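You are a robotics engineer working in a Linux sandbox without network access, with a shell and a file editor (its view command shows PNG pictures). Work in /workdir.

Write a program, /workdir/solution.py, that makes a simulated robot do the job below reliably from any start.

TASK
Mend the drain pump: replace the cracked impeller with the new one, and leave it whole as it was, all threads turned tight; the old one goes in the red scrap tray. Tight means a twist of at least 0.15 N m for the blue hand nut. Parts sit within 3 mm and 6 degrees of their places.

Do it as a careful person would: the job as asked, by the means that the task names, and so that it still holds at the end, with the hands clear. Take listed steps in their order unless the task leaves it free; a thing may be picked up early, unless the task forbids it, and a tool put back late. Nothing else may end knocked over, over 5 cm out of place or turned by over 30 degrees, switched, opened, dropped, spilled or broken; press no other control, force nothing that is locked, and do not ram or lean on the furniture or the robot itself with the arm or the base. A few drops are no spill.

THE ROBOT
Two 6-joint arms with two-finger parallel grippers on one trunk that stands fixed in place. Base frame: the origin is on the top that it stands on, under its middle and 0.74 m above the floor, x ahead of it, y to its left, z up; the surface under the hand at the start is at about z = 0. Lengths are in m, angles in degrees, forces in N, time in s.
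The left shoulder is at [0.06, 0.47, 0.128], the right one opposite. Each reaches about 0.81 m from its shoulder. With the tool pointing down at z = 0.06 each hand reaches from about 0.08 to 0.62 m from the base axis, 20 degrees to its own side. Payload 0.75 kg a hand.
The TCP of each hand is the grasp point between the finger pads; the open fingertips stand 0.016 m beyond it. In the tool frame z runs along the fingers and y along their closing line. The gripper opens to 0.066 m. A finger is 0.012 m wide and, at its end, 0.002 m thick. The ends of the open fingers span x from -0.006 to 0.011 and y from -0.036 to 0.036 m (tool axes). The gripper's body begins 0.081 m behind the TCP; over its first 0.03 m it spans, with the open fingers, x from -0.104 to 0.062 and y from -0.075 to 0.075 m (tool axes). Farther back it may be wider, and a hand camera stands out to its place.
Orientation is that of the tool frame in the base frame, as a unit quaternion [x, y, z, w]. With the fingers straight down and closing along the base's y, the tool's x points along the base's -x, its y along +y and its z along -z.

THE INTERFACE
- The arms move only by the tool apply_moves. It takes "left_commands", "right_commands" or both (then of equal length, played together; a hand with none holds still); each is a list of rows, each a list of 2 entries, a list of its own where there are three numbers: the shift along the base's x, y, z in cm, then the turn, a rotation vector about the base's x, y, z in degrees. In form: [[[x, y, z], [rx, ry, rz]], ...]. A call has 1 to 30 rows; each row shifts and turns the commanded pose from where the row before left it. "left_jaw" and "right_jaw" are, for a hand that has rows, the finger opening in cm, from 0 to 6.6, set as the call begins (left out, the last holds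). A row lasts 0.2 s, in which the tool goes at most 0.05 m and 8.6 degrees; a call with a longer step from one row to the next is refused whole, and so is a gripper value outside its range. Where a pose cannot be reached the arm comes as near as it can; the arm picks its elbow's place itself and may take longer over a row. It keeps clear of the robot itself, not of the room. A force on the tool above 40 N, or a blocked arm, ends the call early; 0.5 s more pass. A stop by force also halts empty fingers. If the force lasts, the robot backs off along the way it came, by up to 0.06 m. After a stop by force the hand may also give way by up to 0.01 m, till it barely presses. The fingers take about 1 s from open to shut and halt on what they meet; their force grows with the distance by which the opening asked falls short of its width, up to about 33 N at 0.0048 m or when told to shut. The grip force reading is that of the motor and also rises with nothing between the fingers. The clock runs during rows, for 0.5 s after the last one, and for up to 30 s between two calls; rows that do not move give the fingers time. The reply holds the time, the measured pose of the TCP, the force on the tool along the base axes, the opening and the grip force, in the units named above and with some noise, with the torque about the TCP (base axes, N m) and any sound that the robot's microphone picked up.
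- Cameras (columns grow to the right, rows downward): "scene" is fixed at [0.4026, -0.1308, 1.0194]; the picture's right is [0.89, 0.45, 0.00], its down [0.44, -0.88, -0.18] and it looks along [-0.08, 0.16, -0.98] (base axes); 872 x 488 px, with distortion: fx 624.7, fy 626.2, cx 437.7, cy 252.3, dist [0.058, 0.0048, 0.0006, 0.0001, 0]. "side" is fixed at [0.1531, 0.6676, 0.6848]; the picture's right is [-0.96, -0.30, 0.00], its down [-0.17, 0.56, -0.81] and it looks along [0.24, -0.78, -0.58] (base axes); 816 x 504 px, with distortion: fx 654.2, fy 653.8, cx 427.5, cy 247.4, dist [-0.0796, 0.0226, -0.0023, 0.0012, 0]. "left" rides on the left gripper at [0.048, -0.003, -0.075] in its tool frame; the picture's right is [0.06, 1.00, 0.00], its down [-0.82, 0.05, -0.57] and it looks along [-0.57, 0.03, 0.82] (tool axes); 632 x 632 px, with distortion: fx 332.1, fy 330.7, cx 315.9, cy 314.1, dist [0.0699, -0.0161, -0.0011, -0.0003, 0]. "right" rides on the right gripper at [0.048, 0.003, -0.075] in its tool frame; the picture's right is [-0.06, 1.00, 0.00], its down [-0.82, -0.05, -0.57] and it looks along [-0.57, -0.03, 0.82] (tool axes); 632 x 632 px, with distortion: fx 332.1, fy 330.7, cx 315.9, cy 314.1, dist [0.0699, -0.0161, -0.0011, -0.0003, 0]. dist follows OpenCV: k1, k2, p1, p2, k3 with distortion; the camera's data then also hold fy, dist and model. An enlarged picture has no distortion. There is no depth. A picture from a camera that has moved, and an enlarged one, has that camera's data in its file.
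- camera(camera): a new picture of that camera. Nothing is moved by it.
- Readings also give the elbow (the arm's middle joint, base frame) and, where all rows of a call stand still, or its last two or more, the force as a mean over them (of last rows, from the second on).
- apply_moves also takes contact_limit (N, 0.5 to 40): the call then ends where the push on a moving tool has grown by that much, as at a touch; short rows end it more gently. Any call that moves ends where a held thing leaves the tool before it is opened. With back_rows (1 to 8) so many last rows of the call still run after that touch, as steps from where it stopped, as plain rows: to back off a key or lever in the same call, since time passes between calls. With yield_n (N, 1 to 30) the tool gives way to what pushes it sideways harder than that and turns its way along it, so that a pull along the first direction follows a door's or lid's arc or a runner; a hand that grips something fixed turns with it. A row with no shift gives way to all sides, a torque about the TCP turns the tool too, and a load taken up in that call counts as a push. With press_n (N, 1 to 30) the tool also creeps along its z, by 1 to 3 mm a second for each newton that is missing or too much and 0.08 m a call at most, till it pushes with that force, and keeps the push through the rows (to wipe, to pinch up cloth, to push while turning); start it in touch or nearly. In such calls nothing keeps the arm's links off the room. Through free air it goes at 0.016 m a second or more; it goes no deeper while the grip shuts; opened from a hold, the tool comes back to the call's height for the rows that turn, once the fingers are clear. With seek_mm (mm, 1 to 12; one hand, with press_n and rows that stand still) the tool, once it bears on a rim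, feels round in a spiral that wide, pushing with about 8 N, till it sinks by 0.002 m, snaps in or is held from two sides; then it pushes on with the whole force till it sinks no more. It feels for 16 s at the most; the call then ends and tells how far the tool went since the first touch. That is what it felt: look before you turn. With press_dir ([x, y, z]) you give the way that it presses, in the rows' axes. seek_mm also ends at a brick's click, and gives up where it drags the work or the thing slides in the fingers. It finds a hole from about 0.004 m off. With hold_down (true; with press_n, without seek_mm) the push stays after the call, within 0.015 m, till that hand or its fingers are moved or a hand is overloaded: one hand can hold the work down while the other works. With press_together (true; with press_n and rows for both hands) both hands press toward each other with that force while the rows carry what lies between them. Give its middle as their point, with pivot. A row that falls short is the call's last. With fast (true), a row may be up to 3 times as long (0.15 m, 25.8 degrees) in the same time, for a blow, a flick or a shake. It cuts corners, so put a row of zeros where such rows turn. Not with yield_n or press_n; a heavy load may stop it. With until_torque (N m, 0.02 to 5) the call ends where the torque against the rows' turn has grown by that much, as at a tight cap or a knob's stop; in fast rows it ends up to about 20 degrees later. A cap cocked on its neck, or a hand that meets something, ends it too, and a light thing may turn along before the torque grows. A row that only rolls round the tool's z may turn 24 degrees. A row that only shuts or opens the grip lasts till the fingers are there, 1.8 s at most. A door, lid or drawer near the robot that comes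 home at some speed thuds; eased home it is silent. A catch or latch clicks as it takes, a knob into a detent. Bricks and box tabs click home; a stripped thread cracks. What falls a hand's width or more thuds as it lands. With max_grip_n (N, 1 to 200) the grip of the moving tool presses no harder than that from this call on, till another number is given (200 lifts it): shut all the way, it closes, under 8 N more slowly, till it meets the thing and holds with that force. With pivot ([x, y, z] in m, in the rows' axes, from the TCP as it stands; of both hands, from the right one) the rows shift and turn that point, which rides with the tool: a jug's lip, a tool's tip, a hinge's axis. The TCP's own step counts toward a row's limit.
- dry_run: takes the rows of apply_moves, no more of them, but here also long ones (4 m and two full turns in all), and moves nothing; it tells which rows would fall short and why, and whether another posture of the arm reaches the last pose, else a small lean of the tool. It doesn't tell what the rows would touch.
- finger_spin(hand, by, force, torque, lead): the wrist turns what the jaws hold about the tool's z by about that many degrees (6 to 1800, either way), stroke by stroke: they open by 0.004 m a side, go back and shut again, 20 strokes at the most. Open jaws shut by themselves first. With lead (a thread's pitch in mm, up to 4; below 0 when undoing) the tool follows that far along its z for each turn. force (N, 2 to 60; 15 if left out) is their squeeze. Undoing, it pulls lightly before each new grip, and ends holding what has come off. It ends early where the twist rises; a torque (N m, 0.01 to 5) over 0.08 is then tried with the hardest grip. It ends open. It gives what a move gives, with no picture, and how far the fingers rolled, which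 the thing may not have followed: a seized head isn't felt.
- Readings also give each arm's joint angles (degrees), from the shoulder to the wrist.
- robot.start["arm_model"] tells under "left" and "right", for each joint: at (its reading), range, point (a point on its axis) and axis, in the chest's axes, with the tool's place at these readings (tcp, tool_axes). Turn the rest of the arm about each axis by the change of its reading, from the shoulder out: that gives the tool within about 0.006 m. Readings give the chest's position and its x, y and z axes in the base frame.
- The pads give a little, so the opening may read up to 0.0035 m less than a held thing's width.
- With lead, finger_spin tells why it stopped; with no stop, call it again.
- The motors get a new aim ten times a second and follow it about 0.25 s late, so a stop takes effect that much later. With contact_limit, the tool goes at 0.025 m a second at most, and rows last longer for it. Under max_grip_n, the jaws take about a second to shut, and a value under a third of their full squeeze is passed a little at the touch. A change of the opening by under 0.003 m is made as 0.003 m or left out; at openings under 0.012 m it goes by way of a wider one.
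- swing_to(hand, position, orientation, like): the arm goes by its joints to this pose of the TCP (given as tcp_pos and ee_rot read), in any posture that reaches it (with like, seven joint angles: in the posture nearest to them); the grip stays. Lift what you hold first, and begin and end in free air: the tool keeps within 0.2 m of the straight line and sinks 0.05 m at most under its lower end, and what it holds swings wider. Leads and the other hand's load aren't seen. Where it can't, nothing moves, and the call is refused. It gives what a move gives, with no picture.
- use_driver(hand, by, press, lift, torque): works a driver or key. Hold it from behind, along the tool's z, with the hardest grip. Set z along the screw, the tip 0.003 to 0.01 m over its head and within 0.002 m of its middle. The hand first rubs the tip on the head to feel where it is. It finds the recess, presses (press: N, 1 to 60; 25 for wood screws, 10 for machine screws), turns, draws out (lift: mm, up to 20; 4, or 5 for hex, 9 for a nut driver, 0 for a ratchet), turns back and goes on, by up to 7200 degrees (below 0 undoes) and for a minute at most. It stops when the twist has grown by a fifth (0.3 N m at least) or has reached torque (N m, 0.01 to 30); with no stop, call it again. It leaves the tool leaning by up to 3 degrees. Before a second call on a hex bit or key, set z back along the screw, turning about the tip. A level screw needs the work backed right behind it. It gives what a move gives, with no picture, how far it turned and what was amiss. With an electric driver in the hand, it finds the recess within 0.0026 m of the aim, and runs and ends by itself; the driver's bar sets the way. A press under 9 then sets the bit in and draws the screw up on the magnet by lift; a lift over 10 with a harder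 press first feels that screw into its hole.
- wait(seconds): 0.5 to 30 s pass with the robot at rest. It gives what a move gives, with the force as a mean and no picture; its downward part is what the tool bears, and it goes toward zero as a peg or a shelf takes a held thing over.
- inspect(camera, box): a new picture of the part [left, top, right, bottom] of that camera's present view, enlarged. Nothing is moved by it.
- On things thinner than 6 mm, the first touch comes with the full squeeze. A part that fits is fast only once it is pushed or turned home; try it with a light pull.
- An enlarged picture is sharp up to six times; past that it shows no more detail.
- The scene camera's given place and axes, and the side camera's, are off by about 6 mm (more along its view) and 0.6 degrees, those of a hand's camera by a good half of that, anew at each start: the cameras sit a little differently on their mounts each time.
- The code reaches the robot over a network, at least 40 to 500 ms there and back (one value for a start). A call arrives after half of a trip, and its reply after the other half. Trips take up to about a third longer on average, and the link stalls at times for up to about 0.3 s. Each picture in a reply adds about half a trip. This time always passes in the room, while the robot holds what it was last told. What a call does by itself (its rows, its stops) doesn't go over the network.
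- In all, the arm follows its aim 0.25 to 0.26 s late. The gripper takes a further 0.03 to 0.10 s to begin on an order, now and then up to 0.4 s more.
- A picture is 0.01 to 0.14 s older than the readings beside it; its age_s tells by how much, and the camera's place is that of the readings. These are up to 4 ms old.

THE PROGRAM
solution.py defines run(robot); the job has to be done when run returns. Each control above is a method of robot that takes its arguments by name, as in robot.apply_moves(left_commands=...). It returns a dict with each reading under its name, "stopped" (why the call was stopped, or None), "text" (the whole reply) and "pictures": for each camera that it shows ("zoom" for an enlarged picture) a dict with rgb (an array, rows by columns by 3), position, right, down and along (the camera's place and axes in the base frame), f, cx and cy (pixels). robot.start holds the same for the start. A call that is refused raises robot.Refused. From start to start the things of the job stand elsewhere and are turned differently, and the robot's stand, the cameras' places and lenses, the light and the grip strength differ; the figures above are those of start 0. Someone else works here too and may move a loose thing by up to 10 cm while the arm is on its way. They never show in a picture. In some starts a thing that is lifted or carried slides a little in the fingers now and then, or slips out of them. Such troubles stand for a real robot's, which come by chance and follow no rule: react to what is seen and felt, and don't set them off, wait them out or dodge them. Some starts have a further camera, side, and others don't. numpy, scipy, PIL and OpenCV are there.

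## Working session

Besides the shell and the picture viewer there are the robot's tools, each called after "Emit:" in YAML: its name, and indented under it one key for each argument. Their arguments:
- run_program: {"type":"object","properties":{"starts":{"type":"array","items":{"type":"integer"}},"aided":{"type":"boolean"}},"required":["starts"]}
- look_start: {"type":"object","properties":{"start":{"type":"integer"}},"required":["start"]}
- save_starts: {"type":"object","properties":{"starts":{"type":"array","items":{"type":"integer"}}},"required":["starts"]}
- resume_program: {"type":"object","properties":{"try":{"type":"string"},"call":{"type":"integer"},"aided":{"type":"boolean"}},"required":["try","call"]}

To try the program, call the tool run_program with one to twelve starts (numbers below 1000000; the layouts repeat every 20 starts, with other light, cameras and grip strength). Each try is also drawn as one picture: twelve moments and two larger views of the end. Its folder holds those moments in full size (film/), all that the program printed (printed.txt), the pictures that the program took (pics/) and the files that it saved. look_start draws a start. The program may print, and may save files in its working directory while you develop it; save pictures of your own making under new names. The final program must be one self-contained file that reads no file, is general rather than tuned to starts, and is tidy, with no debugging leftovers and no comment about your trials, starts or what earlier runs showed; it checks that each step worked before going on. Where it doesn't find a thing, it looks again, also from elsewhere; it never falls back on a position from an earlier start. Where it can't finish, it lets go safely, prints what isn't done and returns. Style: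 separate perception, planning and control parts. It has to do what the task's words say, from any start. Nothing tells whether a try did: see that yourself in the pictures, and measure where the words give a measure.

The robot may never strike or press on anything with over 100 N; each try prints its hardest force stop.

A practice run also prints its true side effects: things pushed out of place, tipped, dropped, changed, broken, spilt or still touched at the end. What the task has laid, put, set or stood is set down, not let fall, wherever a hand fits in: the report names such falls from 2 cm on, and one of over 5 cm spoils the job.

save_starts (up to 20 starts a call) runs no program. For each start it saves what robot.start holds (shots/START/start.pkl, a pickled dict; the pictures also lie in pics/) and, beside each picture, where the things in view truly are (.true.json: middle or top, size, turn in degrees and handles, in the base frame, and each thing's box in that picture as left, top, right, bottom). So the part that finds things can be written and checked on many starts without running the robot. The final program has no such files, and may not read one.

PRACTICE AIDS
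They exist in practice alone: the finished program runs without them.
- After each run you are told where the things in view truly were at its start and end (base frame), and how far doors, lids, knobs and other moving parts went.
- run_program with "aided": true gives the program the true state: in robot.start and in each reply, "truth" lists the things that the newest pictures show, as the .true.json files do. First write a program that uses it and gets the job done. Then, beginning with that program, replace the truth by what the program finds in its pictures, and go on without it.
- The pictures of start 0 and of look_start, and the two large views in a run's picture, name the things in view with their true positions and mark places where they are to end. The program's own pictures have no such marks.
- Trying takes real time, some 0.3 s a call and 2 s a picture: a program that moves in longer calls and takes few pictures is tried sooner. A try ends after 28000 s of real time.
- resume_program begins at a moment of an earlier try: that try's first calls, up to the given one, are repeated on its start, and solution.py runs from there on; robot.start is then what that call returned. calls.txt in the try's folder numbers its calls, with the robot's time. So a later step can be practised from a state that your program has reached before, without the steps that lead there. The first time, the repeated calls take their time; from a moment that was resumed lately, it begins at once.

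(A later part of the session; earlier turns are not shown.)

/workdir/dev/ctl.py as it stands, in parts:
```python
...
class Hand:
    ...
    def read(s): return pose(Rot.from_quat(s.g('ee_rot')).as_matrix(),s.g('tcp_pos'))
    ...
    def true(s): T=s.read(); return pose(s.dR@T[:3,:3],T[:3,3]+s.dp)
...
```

```bash
cd /workdir; cat dev/kin.py dev/ctl.py dev/lay.py; python3 dev/lay.py
```

```text
import numpy as np, pickle
from scipy.spatial.transform import Rotation as Rot
J=[0,1,3,4,5,6]
DOWN=np.diag([-1.,1,-1])
def rotv(v): return Rot.from_rotvec(v).as_matrix()
def logR(R): return Rot.from_matrix(R).as_rotvec()
def Rz(a): return rotv([0,0,np.radians(a)])
def pose(R,p):
    T=np.eye(4); T[:3,:3]=R; T[:3,3]=p; return T
def inv(T):
    return pose(T[:3,:3].T,-T[:3,:3].T@T[:3,3])
def ortho(R):
    u,_,v=np.linalg.svd(R); return u@v
class Kin:
    def __init__(s,start,side):
        m=start['arm_model'][side]; c=np.array([0,0,start['chest position'][2]])
        s.q0=np.radians(np.array(m['at'])[J]); s.pt=np.array(m['point'])[J]+c
        s.ax=np.array(m['axis'])[J]; s.ax/=np.linalg.norm(s.ax,axis=1)[:,None]
        s.T0=pose(ortho(np.array(m['tool_axes']).T),np.array(m['tcp'])+c)
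        s.lim=np.radians(np.array(m['range'])[J])
    def fk(s,q,jac=False):
        T=np.eye(4); A=[];P=[]
        for i in range(6):
            A.append(T[:3,:3]@s.ax[i]); P.append(T[:3,:3]@s.pt[i]+T[:3,3])
            R=rotv(s.ax[i]*(q[i]-s.q0[i])); T=T@pose(R,s.pt[i]-R@s.pt[i])
        T=T@s.T0
        if not jac: return T
        A=np.array(A);P=np.array(P)
        return T,np.vstack([np.cross(A,T[:3,3]-P).T,A.T])
    def ik(s,T,q):
        q=np.array(q,float)
        for _ in range(50):
            C,Jm=s.fk(q,True)
            e=np.r_[T[:3,3]-C[:3,3],logR(T[:3,:3]@C[:3,:3].T)]
            if np.abs(e).max()<1e-7: break
            d=np.linalg.solve(Jm.T@Jm+1e-6*np.eye(6),Jm.T@e)
            q+=d*min(1,0.3/np.abs(d).max())
        return q
class Arm:
    def __init__(s,robot,side,cmd=None):
        s.robot=robot; s.side=side; s.kin=Kin(robot.start,side); s.r=robot.start
        s.cmd=s.read() if cmd is None else cmd
        if cmd is None: s.cmd[:3,:3]=DOWN
    def read(s):
        return pose(Rot.from_quat(s.r[s.side+'_ee_rot']).as_matrix(),s.r[s.side+'_tcp_pos'])
    def q(s): return np.radians(np.array(s.r[s.side+'_joint angles'])[J])
    def go(s,T,step=0.03,ang=8,jaw=None,hold=0,**k):
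        d=T[:3,3]-s.cmd[:3,3]; w=np.degrees(logR(T[:3,:3]@s.cmd[:3,:3].T))
        n=int(max(1,np.ceil(np.linalg.norm(d)/step),np.ceil(np.linalg.norm(w)/ang)))
        rows=[[list(d*100/n),list(w/n)]]*n+[[[0,0,0],[0,0,0]]]*hold
        if jaw is not None: k[s.side+'_jaw']=jaw*100
        while rows:
            s.r=s.robot.apply_moves(**{s.side+'_commands':rows[:30]},**k); rows=rows[30:]
            if s.r['stopped']: print('STOP',s.r['stopped']); break
        s.cmd=T.copy()
        return s.r
def project(p,X):
    d=np.atleast_2d(X)-p['position']
    x=d@p['right'];y=d@p['down'];z=d@p['along']
    return np.c_[p['cx']+p['f']*x/z,p['cy']+p.get('fy',p['f'])*y/z]
from kin import *; from models import *
np.set_printoptions(linewidth=200,suppress=True,precision=2)
PLAY=np.radians([0.15,1.1,0.55,0.13,0.28,0.15])
Z=[0,0,0]
LOG=[];CALLS=[]
def trans(x,y,z): return pose(np.eye(3),[x,y,z])
def short(T): return f'{np.round(T[:3,3]*1e3,1)} r{np.round(np.degrees(logR(T[:3,:3])),1)}'
def hshort(T): return f'{np.round(T[:3,3]*1e3,1)} lean{np.round(np.degrees(T[:2,2]),1)} yaw{np.degrees(np.arctan2(-T[0,1],T[1,1])):.0f}'
class Hand:
    def __init__(s,robot,side,state=None):
        s.robot=robot; s.side=side; s.kin=Kin(robot.start,side) if 'arm_model' in robot.start else None; s.r=robot.start
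        s.dR=np.eye(3); s.dp=np.zeros(3); s.bias=np.radians([0,-0.4,0.1,0,-0.7,0]); s.jaw=0.066
        if state: s.__dict__.update(state); return
        s.cmd=pose(DOWN,s.read()[:3,3])
        v=View(undist(robot.start['pictures'][side])); s.nom=inv(s.read())@v.T
        T1,q,n=search(v,finger_edges(66),inv(s.nom),30,rolls=(0,),keep=3); s.eye=inv(T1); print(side,'eye',q,(s.eye-s.nom)[:3,3]*1e3)
    def state(s): return {k:getattr(s,k) for k in ('kin','dR','dp','bias','cmd','jaw','nom','eye')}
    def g(s,k): return s.r[s.side+'_'+k]
    def read(s): return pose(Rot.from_quat(s.g('ee_rot')).as_matrix(),s.g('tcp_pos'))
    def q(s): return s.kin.ik(s.read(),np.radians(np.array(s.g('joint angles'))[J]))
    def true(s): T=s.read(); return pose(s.dR@T[:3,:3],T[:3,3]+s.dp)
    def toread(s,T): return pose(s.dR.T@T[:3,:3],T[:3,3]-s.dp)
    def send(s,poses,jaw=None,**k):
        if jaw is not None: k[s.side+'_jaw']=jaw*100; s.jaw=jaw
        rows=[]; C=s.cmd; ends=[]
        for N in poses:
            d=(N[:3,3]-C[:3,3])*100; w=np.degrees(logR(N[:3,:3]@C[:3,:3].T)); 
            pure=np.linalg.norm(np.cross(w,C[:3,2]))<0.05
            n=int(max(1,np.ceil(np.linalg.norm(d)/4.8),np.ceil(np.linalg.norm(w)/(23.5 if pure else 8.4))))
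            for i in range(n):
                d=np.round((N[:3,3]-C[:3,3])*100/(n-i),2); w=np.round(np.degrees(logR(N[:3,:3]@C[:3,:3].T))/(n-i),2)
                C=pose(rotv(np.radians(w))@C[:3,:3],C[:3,3]+d/100); rows.append([d.tolist(),w.tolist()]); ends.append(C)
        for i in range(0,len(rows),30):
            s.r=s.robot.apply_moves(**{s.side+'_commands':rows[i:i+30]},**k); s.cmd=ends[:i+30][-1]
            CALLS.append(dict(side=s.side,ends=ends[i:i+30],k=k,r={a:x for a,x in s.r.items() if a not in('pictures','truth')}))
            if s.r['stopped']:
                print('STOP',s.r['stopped']); s.cmd=s.read(); break
        return s.r
    def sync(s):
        T=s.read(); s.r=s.robot.swing_to(hand=s.side,position=T[:3,3].tolist(),orientation=Rot.from_matrix(T[:3,:3]).as_quat().tolist(),like=s.g('joint angles')); s.cmd=T; s.bias=np.radians([0,-0.4,0.1,0,-0.7,0])
        print('sync',hshort(T),'->',hshort(s.read()),s.r['time'])
    def grip(s,jaw,n=1,**k):
        s.send([s.cmd]*n,jaw,**k); return s.g('gripper_width'),s.g('finger_force')
    def lag(s): q=s.q(); return s.kin.ik(s.cmd,q)-q-s.bias
    def relax(s,**k): return s.send([s.kin.fk(s.q()+s.bias)],**k)
    def go(s,T,step=0.03,ang=6,jaw=None,learn=True,tol=0.1,**k):
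        A=s.read(); B=s.toread(T); d=B[:3,3]-A[:3,3]; w=logR(B[:3,:3]@A[:3,:3].T)
        n=int(max(1,np.ceil(np.linalg.norm(d)/step),np.ceil(np.degrees(np.linalg.norm(w))/ang)))
        q0=q=s.q(); poses=[]; sl=np.clip(s.lag(),-.6*PLAY,.6*PLAY); anchor=q.copy(); way=np.zeros(6)
        for i in range(1,n+1):
            q=s.kin.ik(pose(rotv(w*i/n)@A[:3,:3],A[:3,3]+d*i/n),q)
            mv=np.abs(q-anchor)>np.radians(tol)*np.array([.5,.7,1,1,1,1]); way=np.where(mv,np.sign(q-anchor),way); sl=np.where(mv,way*PLAY,sl); anchor=np.where(mv,q,anchor)
            poses.append(s.kin.fk(anchor+sl+s.bias))
        s.send(poses,jaw,**k)
        if learn and not s.r['stopped']:
            lag=s.lag(); moved=(way!=0)&(np.abs(s.q()-q0)>np.radians(0.1))
            s.bias=s.bias+0.6*np.where(moved,lag-way*PLAY,lag-np.clip(lag,-.7*PLAY,.7*PLAY))
        return s.r
    def settle(s,T,tol=0.0006,ztol=0.0015,n=8,verbose=False):
        for i in range(n):
            C=s.true(); e=T[:3,3]-C[:3,3]; a=np.degrees(np.linalg.norm(logR(T[:3,:3]@C[:3,:3].T)))
            if verbose: print('   settle',i,e*1e3,round(a,2),np.degrees(s.kin.ik(s.toread(T),s.q())-s.q()),np.degrees(s.bias))
            if np.hypot(*e[:2])<tol and abs(e[2])<ztol and a<0.8: break
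            s.go(T)
        return i
    def roll(s,deg,rise=0,rate=22,**k):
        n=int(np.ceil(abs(deg)/rate)); C=s.cmd
        return s.send([trans(0,0,rise*i/n)@C@pose(Rz(-deg*i/n),Z) for i in range(1,n+1)],**k)
    def j6(s): return s.g('joint angles')[6]
    def upright(s,xyz):
        R=s.true()[:3,:3]@DOWN; return pose(Rz(np.degrees(np.arctan2(R[1,0]-R[0,1],R[0,0]+R[1,1])))@DOWN,xyz)
    def snap(s,box=(66,20,566,520),tag=''):
        r=s.robot.inspect(camera=s.side,box=list(box)); p=r['pictures']['zoom']; v=View(p)
        v.read=v.T@inv(s.nom); v.w_=s.g('gripper_width')*1e3
        v.cam=pose(s.dR@v.read[:3,:3],v.read[:3,3]+s.dp)@s.eye
        v.fing=(fingers(v.w_),inv(s.eye))
        LOG.append(dict(tag=tag,side=s.side,pic=p,r={k:x for k,x in s.r.items() if k!='pictures'},truth=r.get('truth'),cam=v.cam,eye=s.eye,nom=s.nom))
        return v
    def locate(s,S,P,wide=False,others=(),tag='',**k):
        v=s.snap(tag=tag,**k); T=inv(v.cam)@P; o=[v.fing]+list(others)
        if wide: T,q,n=search(v,S,T,60,others=o)
        else: T,q,n=fit(v,S,T,(12,8,5,3,2,2),o)
        if q<0.6 and not wide: T,q,n=search(v,S,inv(v.cam)@P,30,others=o)
        true=P@inv(T)@inv(s.eye); s.dR=true[:3,:3]@v.read[:3,:3].T; s.dp=true[:3,3]-v.read[:3,3]; v.cam=true@s.eye; LOG[-1]['cam']=v.cam
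        print(f'locate {tag} q={q:.2f} n={n} dp',s.dp*1e3,'dR',np.degrees(logR(s.dR)),'at',hshort(true)); return v
def show(r,keys=('tcp_pos','gripper_width','finger_force','contact_force','wrist_torque'),side='left'):
    extra={k:v for k,v in r.items() if not k.startswith(('left_','right_','chest')) and k not in('text','pictures','truth')}
    print({k:r.get(side+'_'+k) for k in keys},np.round(r[side+'_joint angles'],1),extra)
def truth(robot,only='',cam='scene'):
    r=robot.inspect(camera=cam,box=[0,0,600,480])
    for t in r['truth']:
        if only in t['name'] and 'tray' not in t['name'] and 'leaflet' not in t['name']: print('    T',t['name'],t['centre'],t['yaw'],t['tilt'])
def save(*hands):
    pickle.dump(dict(log=LOG,calls=CALLS,hands=[h.state() for h in hands]),open('log.pkl','wb'))
def resume(robot,run):
    D=pickle.load(open(f'/workdir/runs/{run}/log.pkl','rb')); r=robot.wait(seconds=0.5); robot.start=r
    return [Hand(robot,s,st) for s,st in zip(('left','right'),D['hands'])]

def unscrew(L,c):
    for k in range(12):
        L.roll(-162-L.j6()); b=hshort(L.true())
        n=L.settle(L.upright(c+[0,0,0.0009*k]),tol=0.001,ztol=0.002,n=4)
        g=L.grip(0,max_grip_n=200); L.relax(); a=hshort(L.true())
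        L.roll(162-L.j6(),0.0009)
        z0=L.true()[2,3]; t=hshort(L.true()); f=L.g('contact_force'); L.go(trans(0,0,0.005)@L.true(),learn=False)
        dz=L.true()[2,3]-z0; print(k,'back',b,n,'held',a,g,'turned',t,f,'pull',round(dz*1e3,1),L.g('contact_force'),L.g('gripper_width'))
        if dz>0.0025: return True
        L.relax(); L.grip(0.042)
import json,glob,numpy as np
def layout(k):
    D={}
    for f in sorted(glob.glob(f'/workdir/shots/{k}/pics/*.true.json')):
        for t in json.load(open(f))['things']:
            if 'centre' in t: D.setdefault(t['name'],t)
    return D
if __name__=='__main__':
  for k in range(20):
    D=layout(k); d=lambda p:'%.2f/%.2f'%(np.hypot(p[0]-.06,p[1]-.47),np.hypot(p[0]-.06,p[1]+.47))
    P=np.array(D['pump cover']['centre'][:2]); I=D.get('new impeller',{}).get('centre',[9,9])[:2]; T=D['red scrap tray']; F=D.get('leaflet',dict(centre=[9,9],yaw=0))
    print(k,'pump',P,d(P),'nutR',d(P-[0,.066]),'| imp',I,d(I),'rel',np.round((I-P)*1e3),'| tray',T['centre'][:2],T['yaw'],d(T['centre']),'| leaf',F['centre'][:2],F['yaw'],len(glob.glob(f'/workdir/shots/{k}/pics/*side.png')))
0 pump [0.33 0.05] 0.50/0.59 nutR 0.56/0.53 | imp [0.47, -0.011] 0.63/0.62 rel [140. -61.] | tray [0.441, -0.142] -90.0 0.72/0.50 | leaf [9, 9] 0 1
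1 pump [0.33 0.05] 0.50/0.59 nutR 0.56/0.53 | imp [0.227, -0.075] 0.57/0.43 rel [-103. -125.] | tray [0.417, -0.151] 41.0 0.72/0.48 | leaf [9, 9] 0 1
2 pump [0.28 0.05] 0.47/0.56 nutR 0.53/0.50 | imp [0.097, -0.111] 0.58/0.36 rel [-183. -161.] | tray [0.28, -0.29] -90.0 0.79/0.28 | leaf [0.66, 0.094] -88.0 1
3 pump [0.28 0.1 ] 0.43/0.61 nutR 0.49/0.55 | imp [0.179, 0.103] 0.39/0.59 rel [-101.    3.] | tray [0.232, -0.122] 74.0 0.62/0.39 | leaf [0.611, 0.158] -102.0 1
4 pump [0.33 0.05] 0.50/0.59 nutR 0.56/0.53 | imp [0.406, -0.033] 0.61/0.56 rel [ 76. -83.] | tray [0.261, -0.156] 116.0 0.66/0.37 | leaf [0.604, 0.085] -87.0 1
5 pump [0.28 0.1 ] 0.43/0.61 nutR 0.49/0.55 | imp [0.169, -0.043] 0.52/0.44 rel [-111. -143.] | tray [0.28, -0.24] -90.0 0.74/0.32 | leaf [0.571, 0.014] -95.0 1
6 pump [0.33 0.  ] 0.54/0.54 nutR 0.60/0.49 | imp [0.237, -0.052] 0.55/0.45 rel [-93. -52.] | tray [0.439, -0.184] -97.0 0.76/0.47 | leaf [0.677, 0.112] -88.0 1
7 pump [0.28 0.1 ] 0.43/0.61 nutR 0.49/0.55 | imp [0.409, 0.072] 0.53/0.64 rel [129. -28.] | tray [0.28, -0.24] -90.0 0.74/0.32 | leaf [0.596, 0.177] -95.0 1
8 pump [0.23 0.1 ] 0.41/0.59 nutR 0.47/0.53 | imp [0.1, 0.106] 0.37/0.58 rel [-130.    6.] | tray [0.23, -0.24] -90.0 0.73/0.29 | leaf [0.48, 0.2] -104.0 1
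9 pump [0.28 0.1 ] 0.43/0.61 nutR 0.49/0.55 | imp [0.292, -0.039] 0.56/0.49 rel [  12. -139.] | tray [0.28, -0.24] -90.0 0.74/0.32 | leaf [0.607, 0.159] -101.0 1
10 pump [0.28 0.1 ] 0.43/0.61 nutR 0.49/0.55 | imp [0.391, 0.104] 0.49/0.66 rel [111.   4.] | tray [0.28, -0.24] -90.0 0.74/0.32 | leaf [0.605, -0.023] -97.0 1
11 pump [0.28 0.1 ] 0.43/0.61 nutR 0.49/0.55 | imp [0.155, 0.133] 0.35/0.61 rel [-125.   33.] | tray [0.28, -0.24] -90.0 0.74/0.32 | leaf [0.62, -0.031] -79.0 1
12 pump [0.28 0.1 ] 0.43/0.61 nutR 0.49/0.55 | imp [0.127, 0.081] 0.39/0.56 rel [-153.  -19.] | tray [0.28, -0.24] -90.0 0.74/0.32 | leaf [0.526, 0.021] -108.0 1
13 pump [0.28 0.1 ] 0.43/0.61 nutR 0.49/0.55 | imp [0.322, -0.026] 0.56/0.52 rel [  42. -126.] | tray [0.28, -0.24] -90.0 0.74/0.32 | leaf [0.565, -0.02] -85.0 1
14 pump [0.18 0.1 ] 0.39/0.58 nutR 0.45/0.52 | imp [0.152, -0.047] 0.53/0.43 rel [ -28. -147.] | tray [0.18, -0.24] -90.0 0.72/0.26 | leaf [0.512, 0.081] -78.0 1
15 pump [0.33 0.05] 0.50/0.59 nutR 0.56/0.53 | imp [0.322, -0.166] 0.69/0.40 rel [  -8. -216.] | tray [0.33, -0.29] -90.0 0.81/0.32 | leaf [0.617, 0.112] -110.0 1
16 pump [0.28 0.05] 0.47/0.56 nutR 0.53/0.50 | imp [0.301, -0.085] 0.61/0.45 rel [  21. -135.] | tray [0.331, -0.247] 138.0 0.77/0.35 | leaf [0.57, 0.105] -86.0 1
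17 pump [0.23 0.1 ] 0.41/0.59 nutR 0.47/0.53 | imp [0.305, -0.084] 0.61/0.46 rel [  75. -184.] | tray [0.23, -0.24] -90.0 0.73/0.29 | leaf [0.549, 0.016] -72.0 1
18 pump [0.33 0.1 ] 0.46/0.63 nutR 0.51/0.57 | imp [0.431, 0.03] 0.58/0.62 rel [101. -70.] | tray [0.33, -0.111] -6.0 0.64/0.45 | leaf [0.674, 0.188] -76.0 1
19 pump [0.28 0.1 ] 0.43/0.61 nutR 0.49/0.55 | imp [0.303, 0.23] 0.34/0.74 rel [ 23. 130.] | tray [0.28, -0.24] -90.0 0.74/0.32 | leaf [0.513, 0.214] -78.0 1
```

View /workdir/start0/pics/000_scene.png

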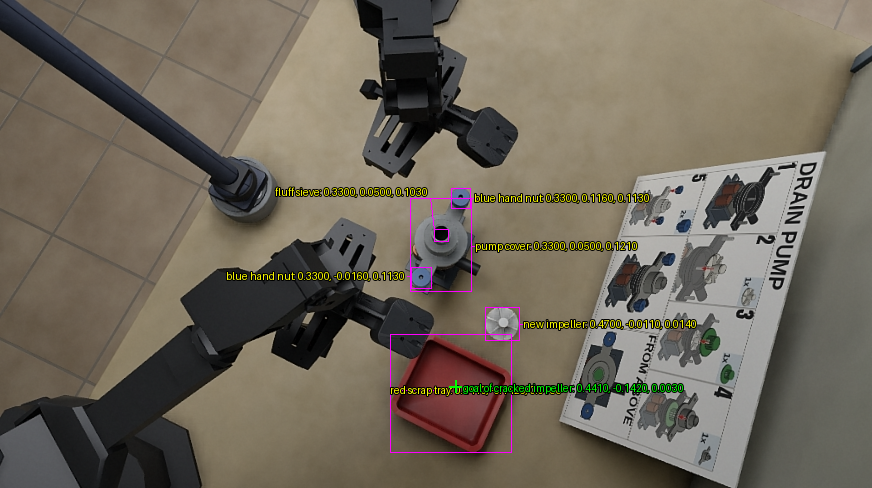

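```bash
cd /workdir; python3 dev/t10.py; cat dev/mont.py; cat solution.py | head -60
```

```text
nut held 0.75 112 [ -1.3   0.2 -22.6] r[1.1 0.1 0.3] 0.02
nut held 0.69 111 [ -1.2   0.2 -22.7] r[ 0.9 -0.   0.3] 0.02
nut held 0.59 112 [ -1.2   0.1 -22.7] r[ 0.2 -0.3 -0.1] 0.02
nut parked 0.89 117 [196.6 252.9   3.3] r[ 0.  -0.2  0.2] 0.02
nut held 0.85 111 [ -3.3  -0.1 -24.4] r[-0.2 -0.5 -0.1] 0.02
cover held 0.76 424 [ -0.2  -0.  -51.5] r[-0.   0.   0.1] 0.03
cover held 0.72 424 [ -0.1   0.1 -51.5] r[ 0.2 -0.1  0.1] 0.03
cover held 0.7 423 [ -0.1   0.1 -51.5] r[ 0.2 -0.1  0.1] 0.03
cover parked 0.82 544 [405.6 313.9   0.6] r[0.2 0.1 0.2] 0.04
sieve held 0.84 166 [ -1.1   0.2 -24.5] r[ 0.9  0.3 -0.2] 0.02
sieve held 0.46 164 [ -2.5  -0.1 -23.3] r[-0.1  1.3 -0.1] 0.02
sieve held 0.38 162 [ -3.4  -0.  -22.1] r[ 0.9  0.4 -0. ] 0.02
sieve parked 0.95 226 [275.2 339.7   0.6] r[ 0.  -0.8 -2.8] 0.02
sieve parked 0.75 220 [271.5 340.1   4.6] r[0.  0.1 5.6] 0.02
sieve parked 0.88 222 [273.6 340.5   2.3] r[0.  0.1 0.1] 0.02
old held 0.61 180 [ -2.    0.3 -25.6] r[ 1.2 -1.3 17.1] 0.06
old held 0.63 176 [ -2.3   0.1 -25. ] r[ 1.4 -0.6  0.2] 0.06
old parked 0.71 268 [164.4 144.3   3.9] r[-0.1  0.2 -0.2] 0.07
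med 0.15 z0=11.15(0.17) z1=25.29(0.06) h=3.18(0.02)
med 0.22 t=0.03(0.13) r=7.72(0.04) z=23.31(0.24) vr=25.40(0.17) w=1.30(0.07) vz=5.65(0.33)
med 0.27 dz=36.61(0.15) tr=13.34(0.03) tz=54.45(0.12) b=10.85(0.03) h=4.08(0.03)
med 0.25 t=2.61(0.13) r=16.46(0.03) z=28.50(0.14)
import sys,cv2,numpy as np
def mont(ims,out,cols=4,size=400,labels=None):
    t=[]
    for i,im in enumerate(ims):
        if isinstance(im,str): lab=im.split('/')[-1][:-4]; im=cv2.imread(im)
        else: lab=str(i)
        if labels: lab=labels[i]
        h,w=im.shape[:2]; k=size/max(h,w); c=np.zeros((size,size,3),np.uint8)
        r=cv2.resize(im,(int(w*k),int(h*k)),interpolation=cv2.INTER_AREA); c[:r.shape[0],:r.shape[1]]=r
        cv2.putText(c,lab,(4,16),0,0.5,(0,255,255),1); t.append(c)
    while len(t)%cols: t.append(np.zeros_like(t[0]))
    cv2.imwrite(out,np.vstack([np.hstack(t[i:i+cols]) for i in range(0,len(t),cols)]))
if __name__=='__main__':
    mont(sys.argv[4:],sys.argv[1],int(sys.argv[2]),int(sys.argv[3]))
import sys; sys.path.insert(0,'/workdir/dev')
from ctl import *
def run(robot):
    L=Hand(robot,'left'); R=Hand(robot,'right')
    R.go(pose(DOWN,[0.25,-0.3,0.3])); out=[]
    rng=np.random.default_rng(1)
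    for p in ([0.2,0.25,0.2],[0.28,0.1,0.2],[0.33,-0.04,0.2]):
        L.go(pose(DOWN,p)); q0=L.kin.ik(L.cmd,L.q()); rec=[]
        A=np.radians([0.12,0.35,0.25,0.15,0.2,0.2]); qc=q0.copy()
        for s in [1]*12+[-1]*14+[0,0]+[1]*12:
            qc=qc+s*A; L.send([L.kin.fk(qc)]); rec.append((L.kin.ik(L.cmd,qc),L.q(),L.g('contact_force')))
        dit=[]
        for k in range(6):
            off=rng.uniform(-1,1,6)*2*np.radians([0.3,1.5,0.8,0.3,0.5,0.3])
            amp=np.linspace(2.0,0.6,20)*(-1)**np.arange(20)
            L.send([L.kin.fk(q0+off)]*3+[L.kin.fk(q0+a*np.radians([0.2,1.3,0.7,0.2,0.4,0.2])) for a in amp]+[L.kin.fk(q0)])
            dit.append((L.kin.ik(L.cmd,q0),L.q(),L.read()[:3,3]-L.cmd[:3,3]))
        out.append((rec,dit))
    pickle.dump(out,open('fr.pkl','wb'))
```

View /workdir/v/m.png

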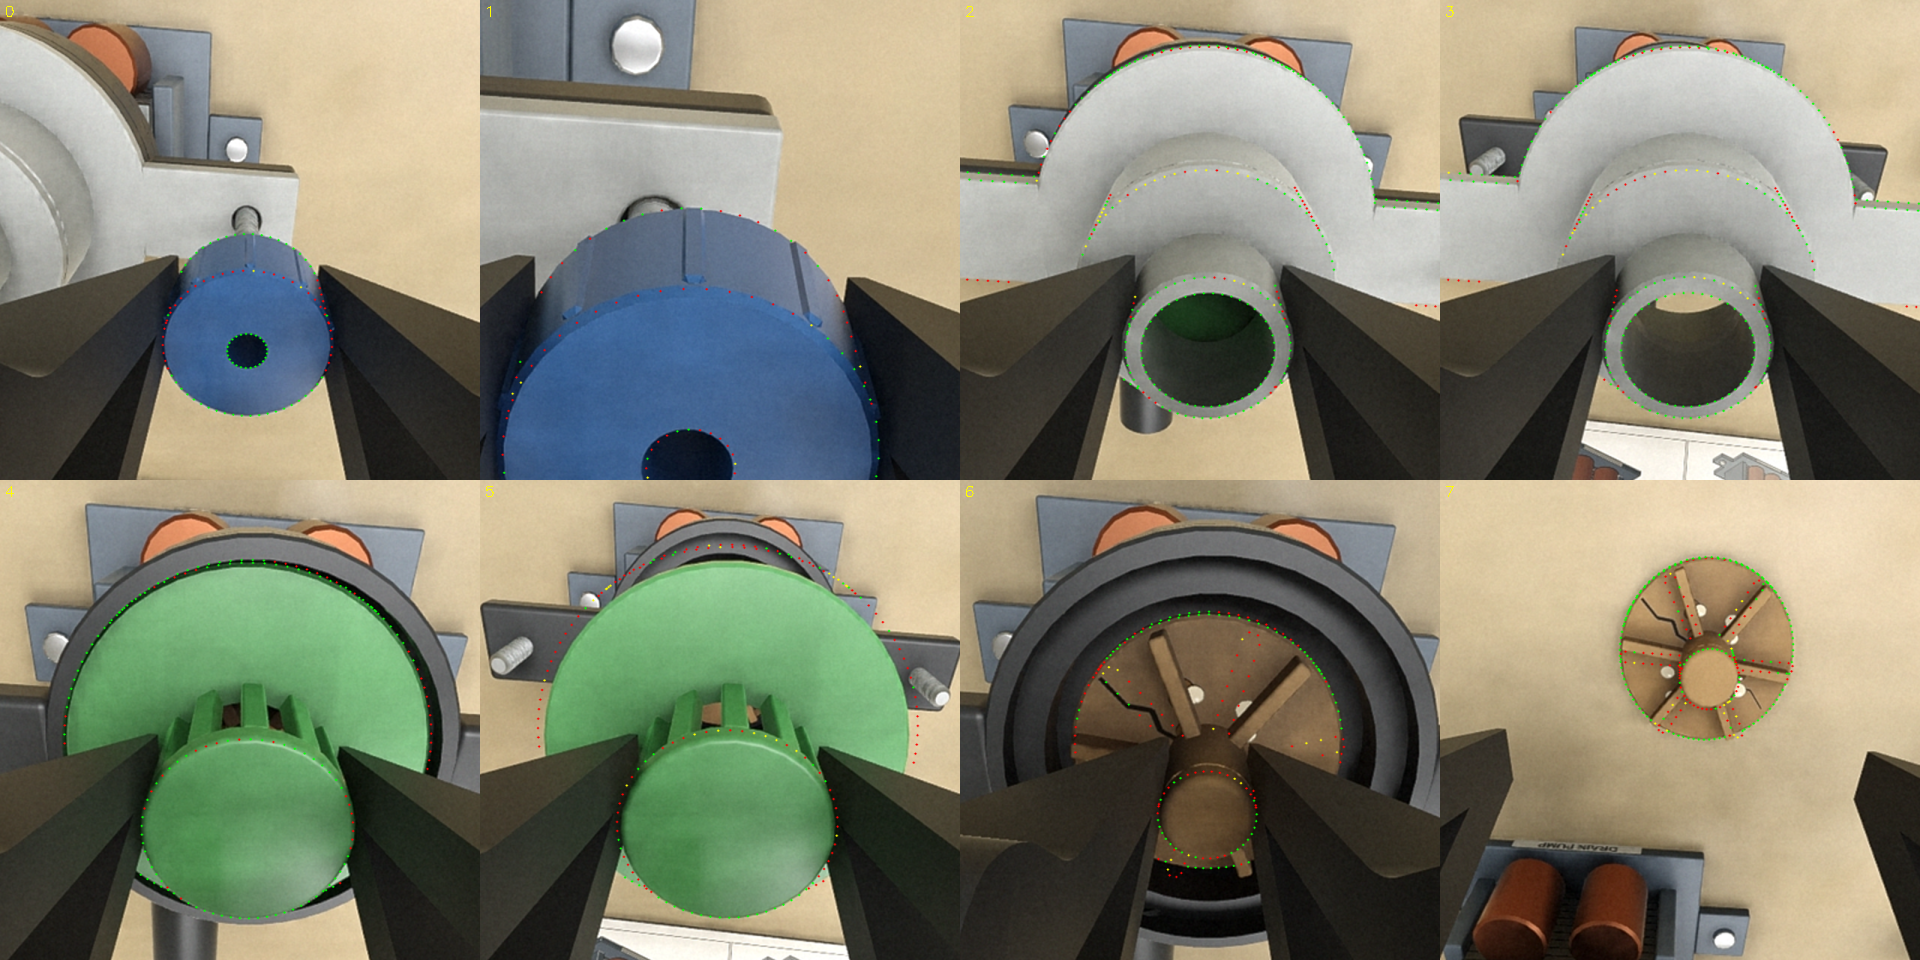

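```bash
cd /workdir; grep -l finger_spin runs/*/calls.txt; for f in $(grep -l finger_spin runs/*/calls.txt); do d=$(dirname $f); echo == $d; grep finger_spin $f | cut -c1-200; cut -c1-420 $d/printed.txt | tail -12; done; ls runs/013_start6 runs/012_start5
```

```text
runs/006_start5/calls.txt
runs/007_start5/calls.txt
== runs/006_start5
48 128.2 s finger_spin
right_elbow: [0.027, -0.5001, 0.4308]
chest position: [0.0, -0.0, 0.1279]
chest axes: [[1.0, 0.0, 0.0], [0.0, 1.0, 0.0], [0.0, 0.0, 1.0]]
fingers rolled: -365.0
strokes: 4
{'tcp_pos': [0.2788, 0.167, 0.1216], 'gripper_width': 0.066, 'finger_force': 0.1, 'contact_force': [-0.6, 1.6, -0.5], 'wrist_torque': [-0.12, -0.1, -0.01]} [ 54.1   5.8   0.  103.5   0.2  70.4 142.3] {'stopped': None, 'time': 128.2, 'fingers rolled': -365.0, 'strokes': 4}
locate spun q=0.83 n=107 dp [0.56 1.74 0.57] dR [ 0.8   0.09 -3.36] at [280.  168.6 122.7] r[ 0.2 -0.2 84.9]
    T new impeller [0.169, -0.043, 0.014] -121.0 0
    T fluff sieve [0.28, 0.1, 0.103] -90.0 0
    T pump cover [0.28, 0.1, 0.121] -90.0 0
    T blue hand nut [0.28, 0.166, 0.114] -96.0 0
    T blue hand nut [0.28, 0.034, 0.113] -90.0 0
== runs/007_start5
48 128.2 s finger_spin
    T blue hand nut [0.279, 0.163, 0.132] -114.0 5
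    T blue hand nut [0.28, 0.034, 0.113] -90.0 0
back [281.4 161.8 143.3] r[  7.7  -3.1 144.7] [3.1, -3.8, 6.6]
STOP stopped in row 1 (left hand): the force on the tool passed its limit at 43 N (the readings are from after the stop); the commanded pose is now the measured one
(0.0, 25.4) [276.9 162.7 142.6] r[  7.   -1.1 144.2]
turned [277.8 162.1 141.6] r[  6.9   2.  103. ] [2.1, -2.6, 2.4] [0.04, 0.09, 0.01] 0.0 280.0
pull 2.9 [-0.3, 0.2, -3.9] 0.0 12.871618747711182
    T new impeller [0.169, -0.043, 0.014] -121.0 0
    T fluff sieve [0.28, 0.1, 0.103] -90.0 0
    T pump cover [0.279, 0.1, 0.121] -90.0 0
    T blue hand nut [0.27, 0.141, 0.113] 173.0 90
    T blue hand nut [0.28, 0.034, 0.113] -90.0 0
runs/012_start5:
calls.txt
film
film.png
log.pkl
pics
printed.txt
solution.py

runs/013_start6:
calls.txt
film
film.png
fr.pkl
pics
printed.txt
solution.py
```

```bash
cd /workdir; python3 - <<'E'
import pickle,json
s=pickle.load(open('shots/0/start.pkl','rb'))
print(s['arm_model']['left']); print(s['arm_model']['right']); print(s.keys())
print(open('shots/2/pics/000_scene.true.json').read()[:3000].replace('\n','').replace('  ',''))
E
```

```text
{'at': [59.8, 13.95, 0.01, 58.01, -0.03, 108.86, 59.72], 'range': [[-175.0, 175.0], [-104.0, 70.0], [0.0, 0.0], [2.0, 178.0], [-175.0, 175.0], [-105.0, 126.0], [-175.0, 175.0]], 'point': [[0.06, 0.47, -0.048], [0.06, 0.47, 0.0], [0.06, 0.47, 0.0], [0.1254, 0.3575, 0.2768], [0.2211, 0.1932, 0.3388], [0.2689, 0.111, 0.3697], [0.2682, 0.1123, 0.265]], 'axis': [[0.0, 0.0, -1.0], [0.8643, 0.503, 0.0], [0.0, 0.0, 0.0], [0.8643, 0.503, 0.0], [-0.4783, 0.8218, -0.3097], [0.8642, 0.5031, 0.0005], [0.0068, -0.0126, 0.9999]], 'slides': [False, False, False, False, False, False, False], 'tcp': [0.2676, 0.1135, 0.17], 'tool_axes': [[-1.0,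 0.0004, 0.006], [0.0005, 0.9999, 0.0126], [-0.006, 0.0126, -0.9999]]}
{'at': [60.06, 16.07, 0.0, 54.79, 0.05, 109.79, 60.02], 'range': [[-175.0, 175.0], [-104.0, 70.0], [0.0, 0.0], [2.0, 178.0], [-175.0, 175.0], [-105.0, 126.0], [-175.0, 175.0]], 'point': [[0.06, -0.47, -0.048], [0.06, -0.47, 0.0], [0.06, -0.47, 0.0], [0.13, -0.3485, 0.2718], [0.2243, -0.1847, 0.3374], [0.2714, -0.1028, 0.3702], [0.2708, -0.1038, 0.2655]], 'axis': [[0.0, 0.0, 1.0], [-0.8666, 0.499, 0.0], [0.0, 0.0, 0.0], [-0.8666, 0.499, 0.0], [0.4714, 0.8187, 0.3279], [-0.8667, 0.4988, 0.0008], [-0.0063, -0.0094, -0.9999]], 'slides': [False, False, False, False, False, False, False], 'tcp': [0.2702, -0.1047, 0.1705], 'tool_axes': [[-1.0, -0.0002, 0.0055], [-0.0002, 1.0, -0.0094], [-0.0055, -0.0094, -0.9999]]}
dict_keys(['stopped', 'text', 'time', 'left_tcp_pos', 'left_ee_rot', 'left_contact_force', 'left_wrist_torque', 'left_gripper_width', 'left_finger_force', 'left_joint angles', 'left_elbow', 'right_tcp_pos', 'right_ee_rot', 'right_contact_force', 'right_wrist_torque', 'right_gripper_width', 'right_finger_force', 'right_joint angles', 'right_elbow', 'chest position', 'chest axes', 'pictures', 'arm_model'])
{"time_s": 0.0, "things": [{"name": "new impeller", "centre": [0.097, -0.111, 0.014], "size": [0.054, 0.051, 0.027], "yaw": 160.0, "tilt": 0, "foot_top_z": [0.0, 0.027], "box": [440, 312, 465, 336]}, {"name": "fluff sieve", "centre": [0.28, 0.05, 0.103], "size": [0.072, 0.072, 0.03], "yaw": -90.0, "tilt": 0, "foot_top_z": [0.088, 0.118], "box": [381, 212, 389, 217]}, {"name": "pump cover", "centre": [0.28, 0.05, 0.121], "size": [0.158, 0.08, 0.054], "yaw": -90.0, "tilt": 0, "foot_top_z": [0.094, 0.148], "box": [348, 205, 424, 241]}, {"name": "blue hand nut", "centre": [0.28, 0.116, 0.113], "size":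 [0.028, 0.027, 0.026], "yaw": -90.0, "tilt": 0, "foot_top_z": [0.1, 0.126], "box": [347, 208, 362, 223]}, {"name": "blue hand nut", "centre": [0.28, -0.016, 0.113], "size": [0.028, 0.027, 0.026], "yaw": -90.0, "tilt": 0, "foot_top_z": [0.1, 0.126], "box": [410, 214, 423, 229]}, {"name": "red scrap tray", "top": [0.28, -0.29, 0.003], "size": [0.11, 0.13], "yaw": -90.0}, {"name": "red scrap tray", "centre": [0.28, -0.29, 0.018], "size": [0.12, 0.14, 0.035], "yaw": -90.0, "tilt": 0, "foot_top_z": [0.0, 0.035], "box": [509, 214, 571, 284]}, {"name": "leaflet", "centre": [0.66, 0.094, 0.133], "size": [0.42, 0.193, 0.265], "yaw": -88.0, "tilt": 0, "foot_top_z": [0.0, 0.265], "box": [286, -2, 483, 134]}]}
```

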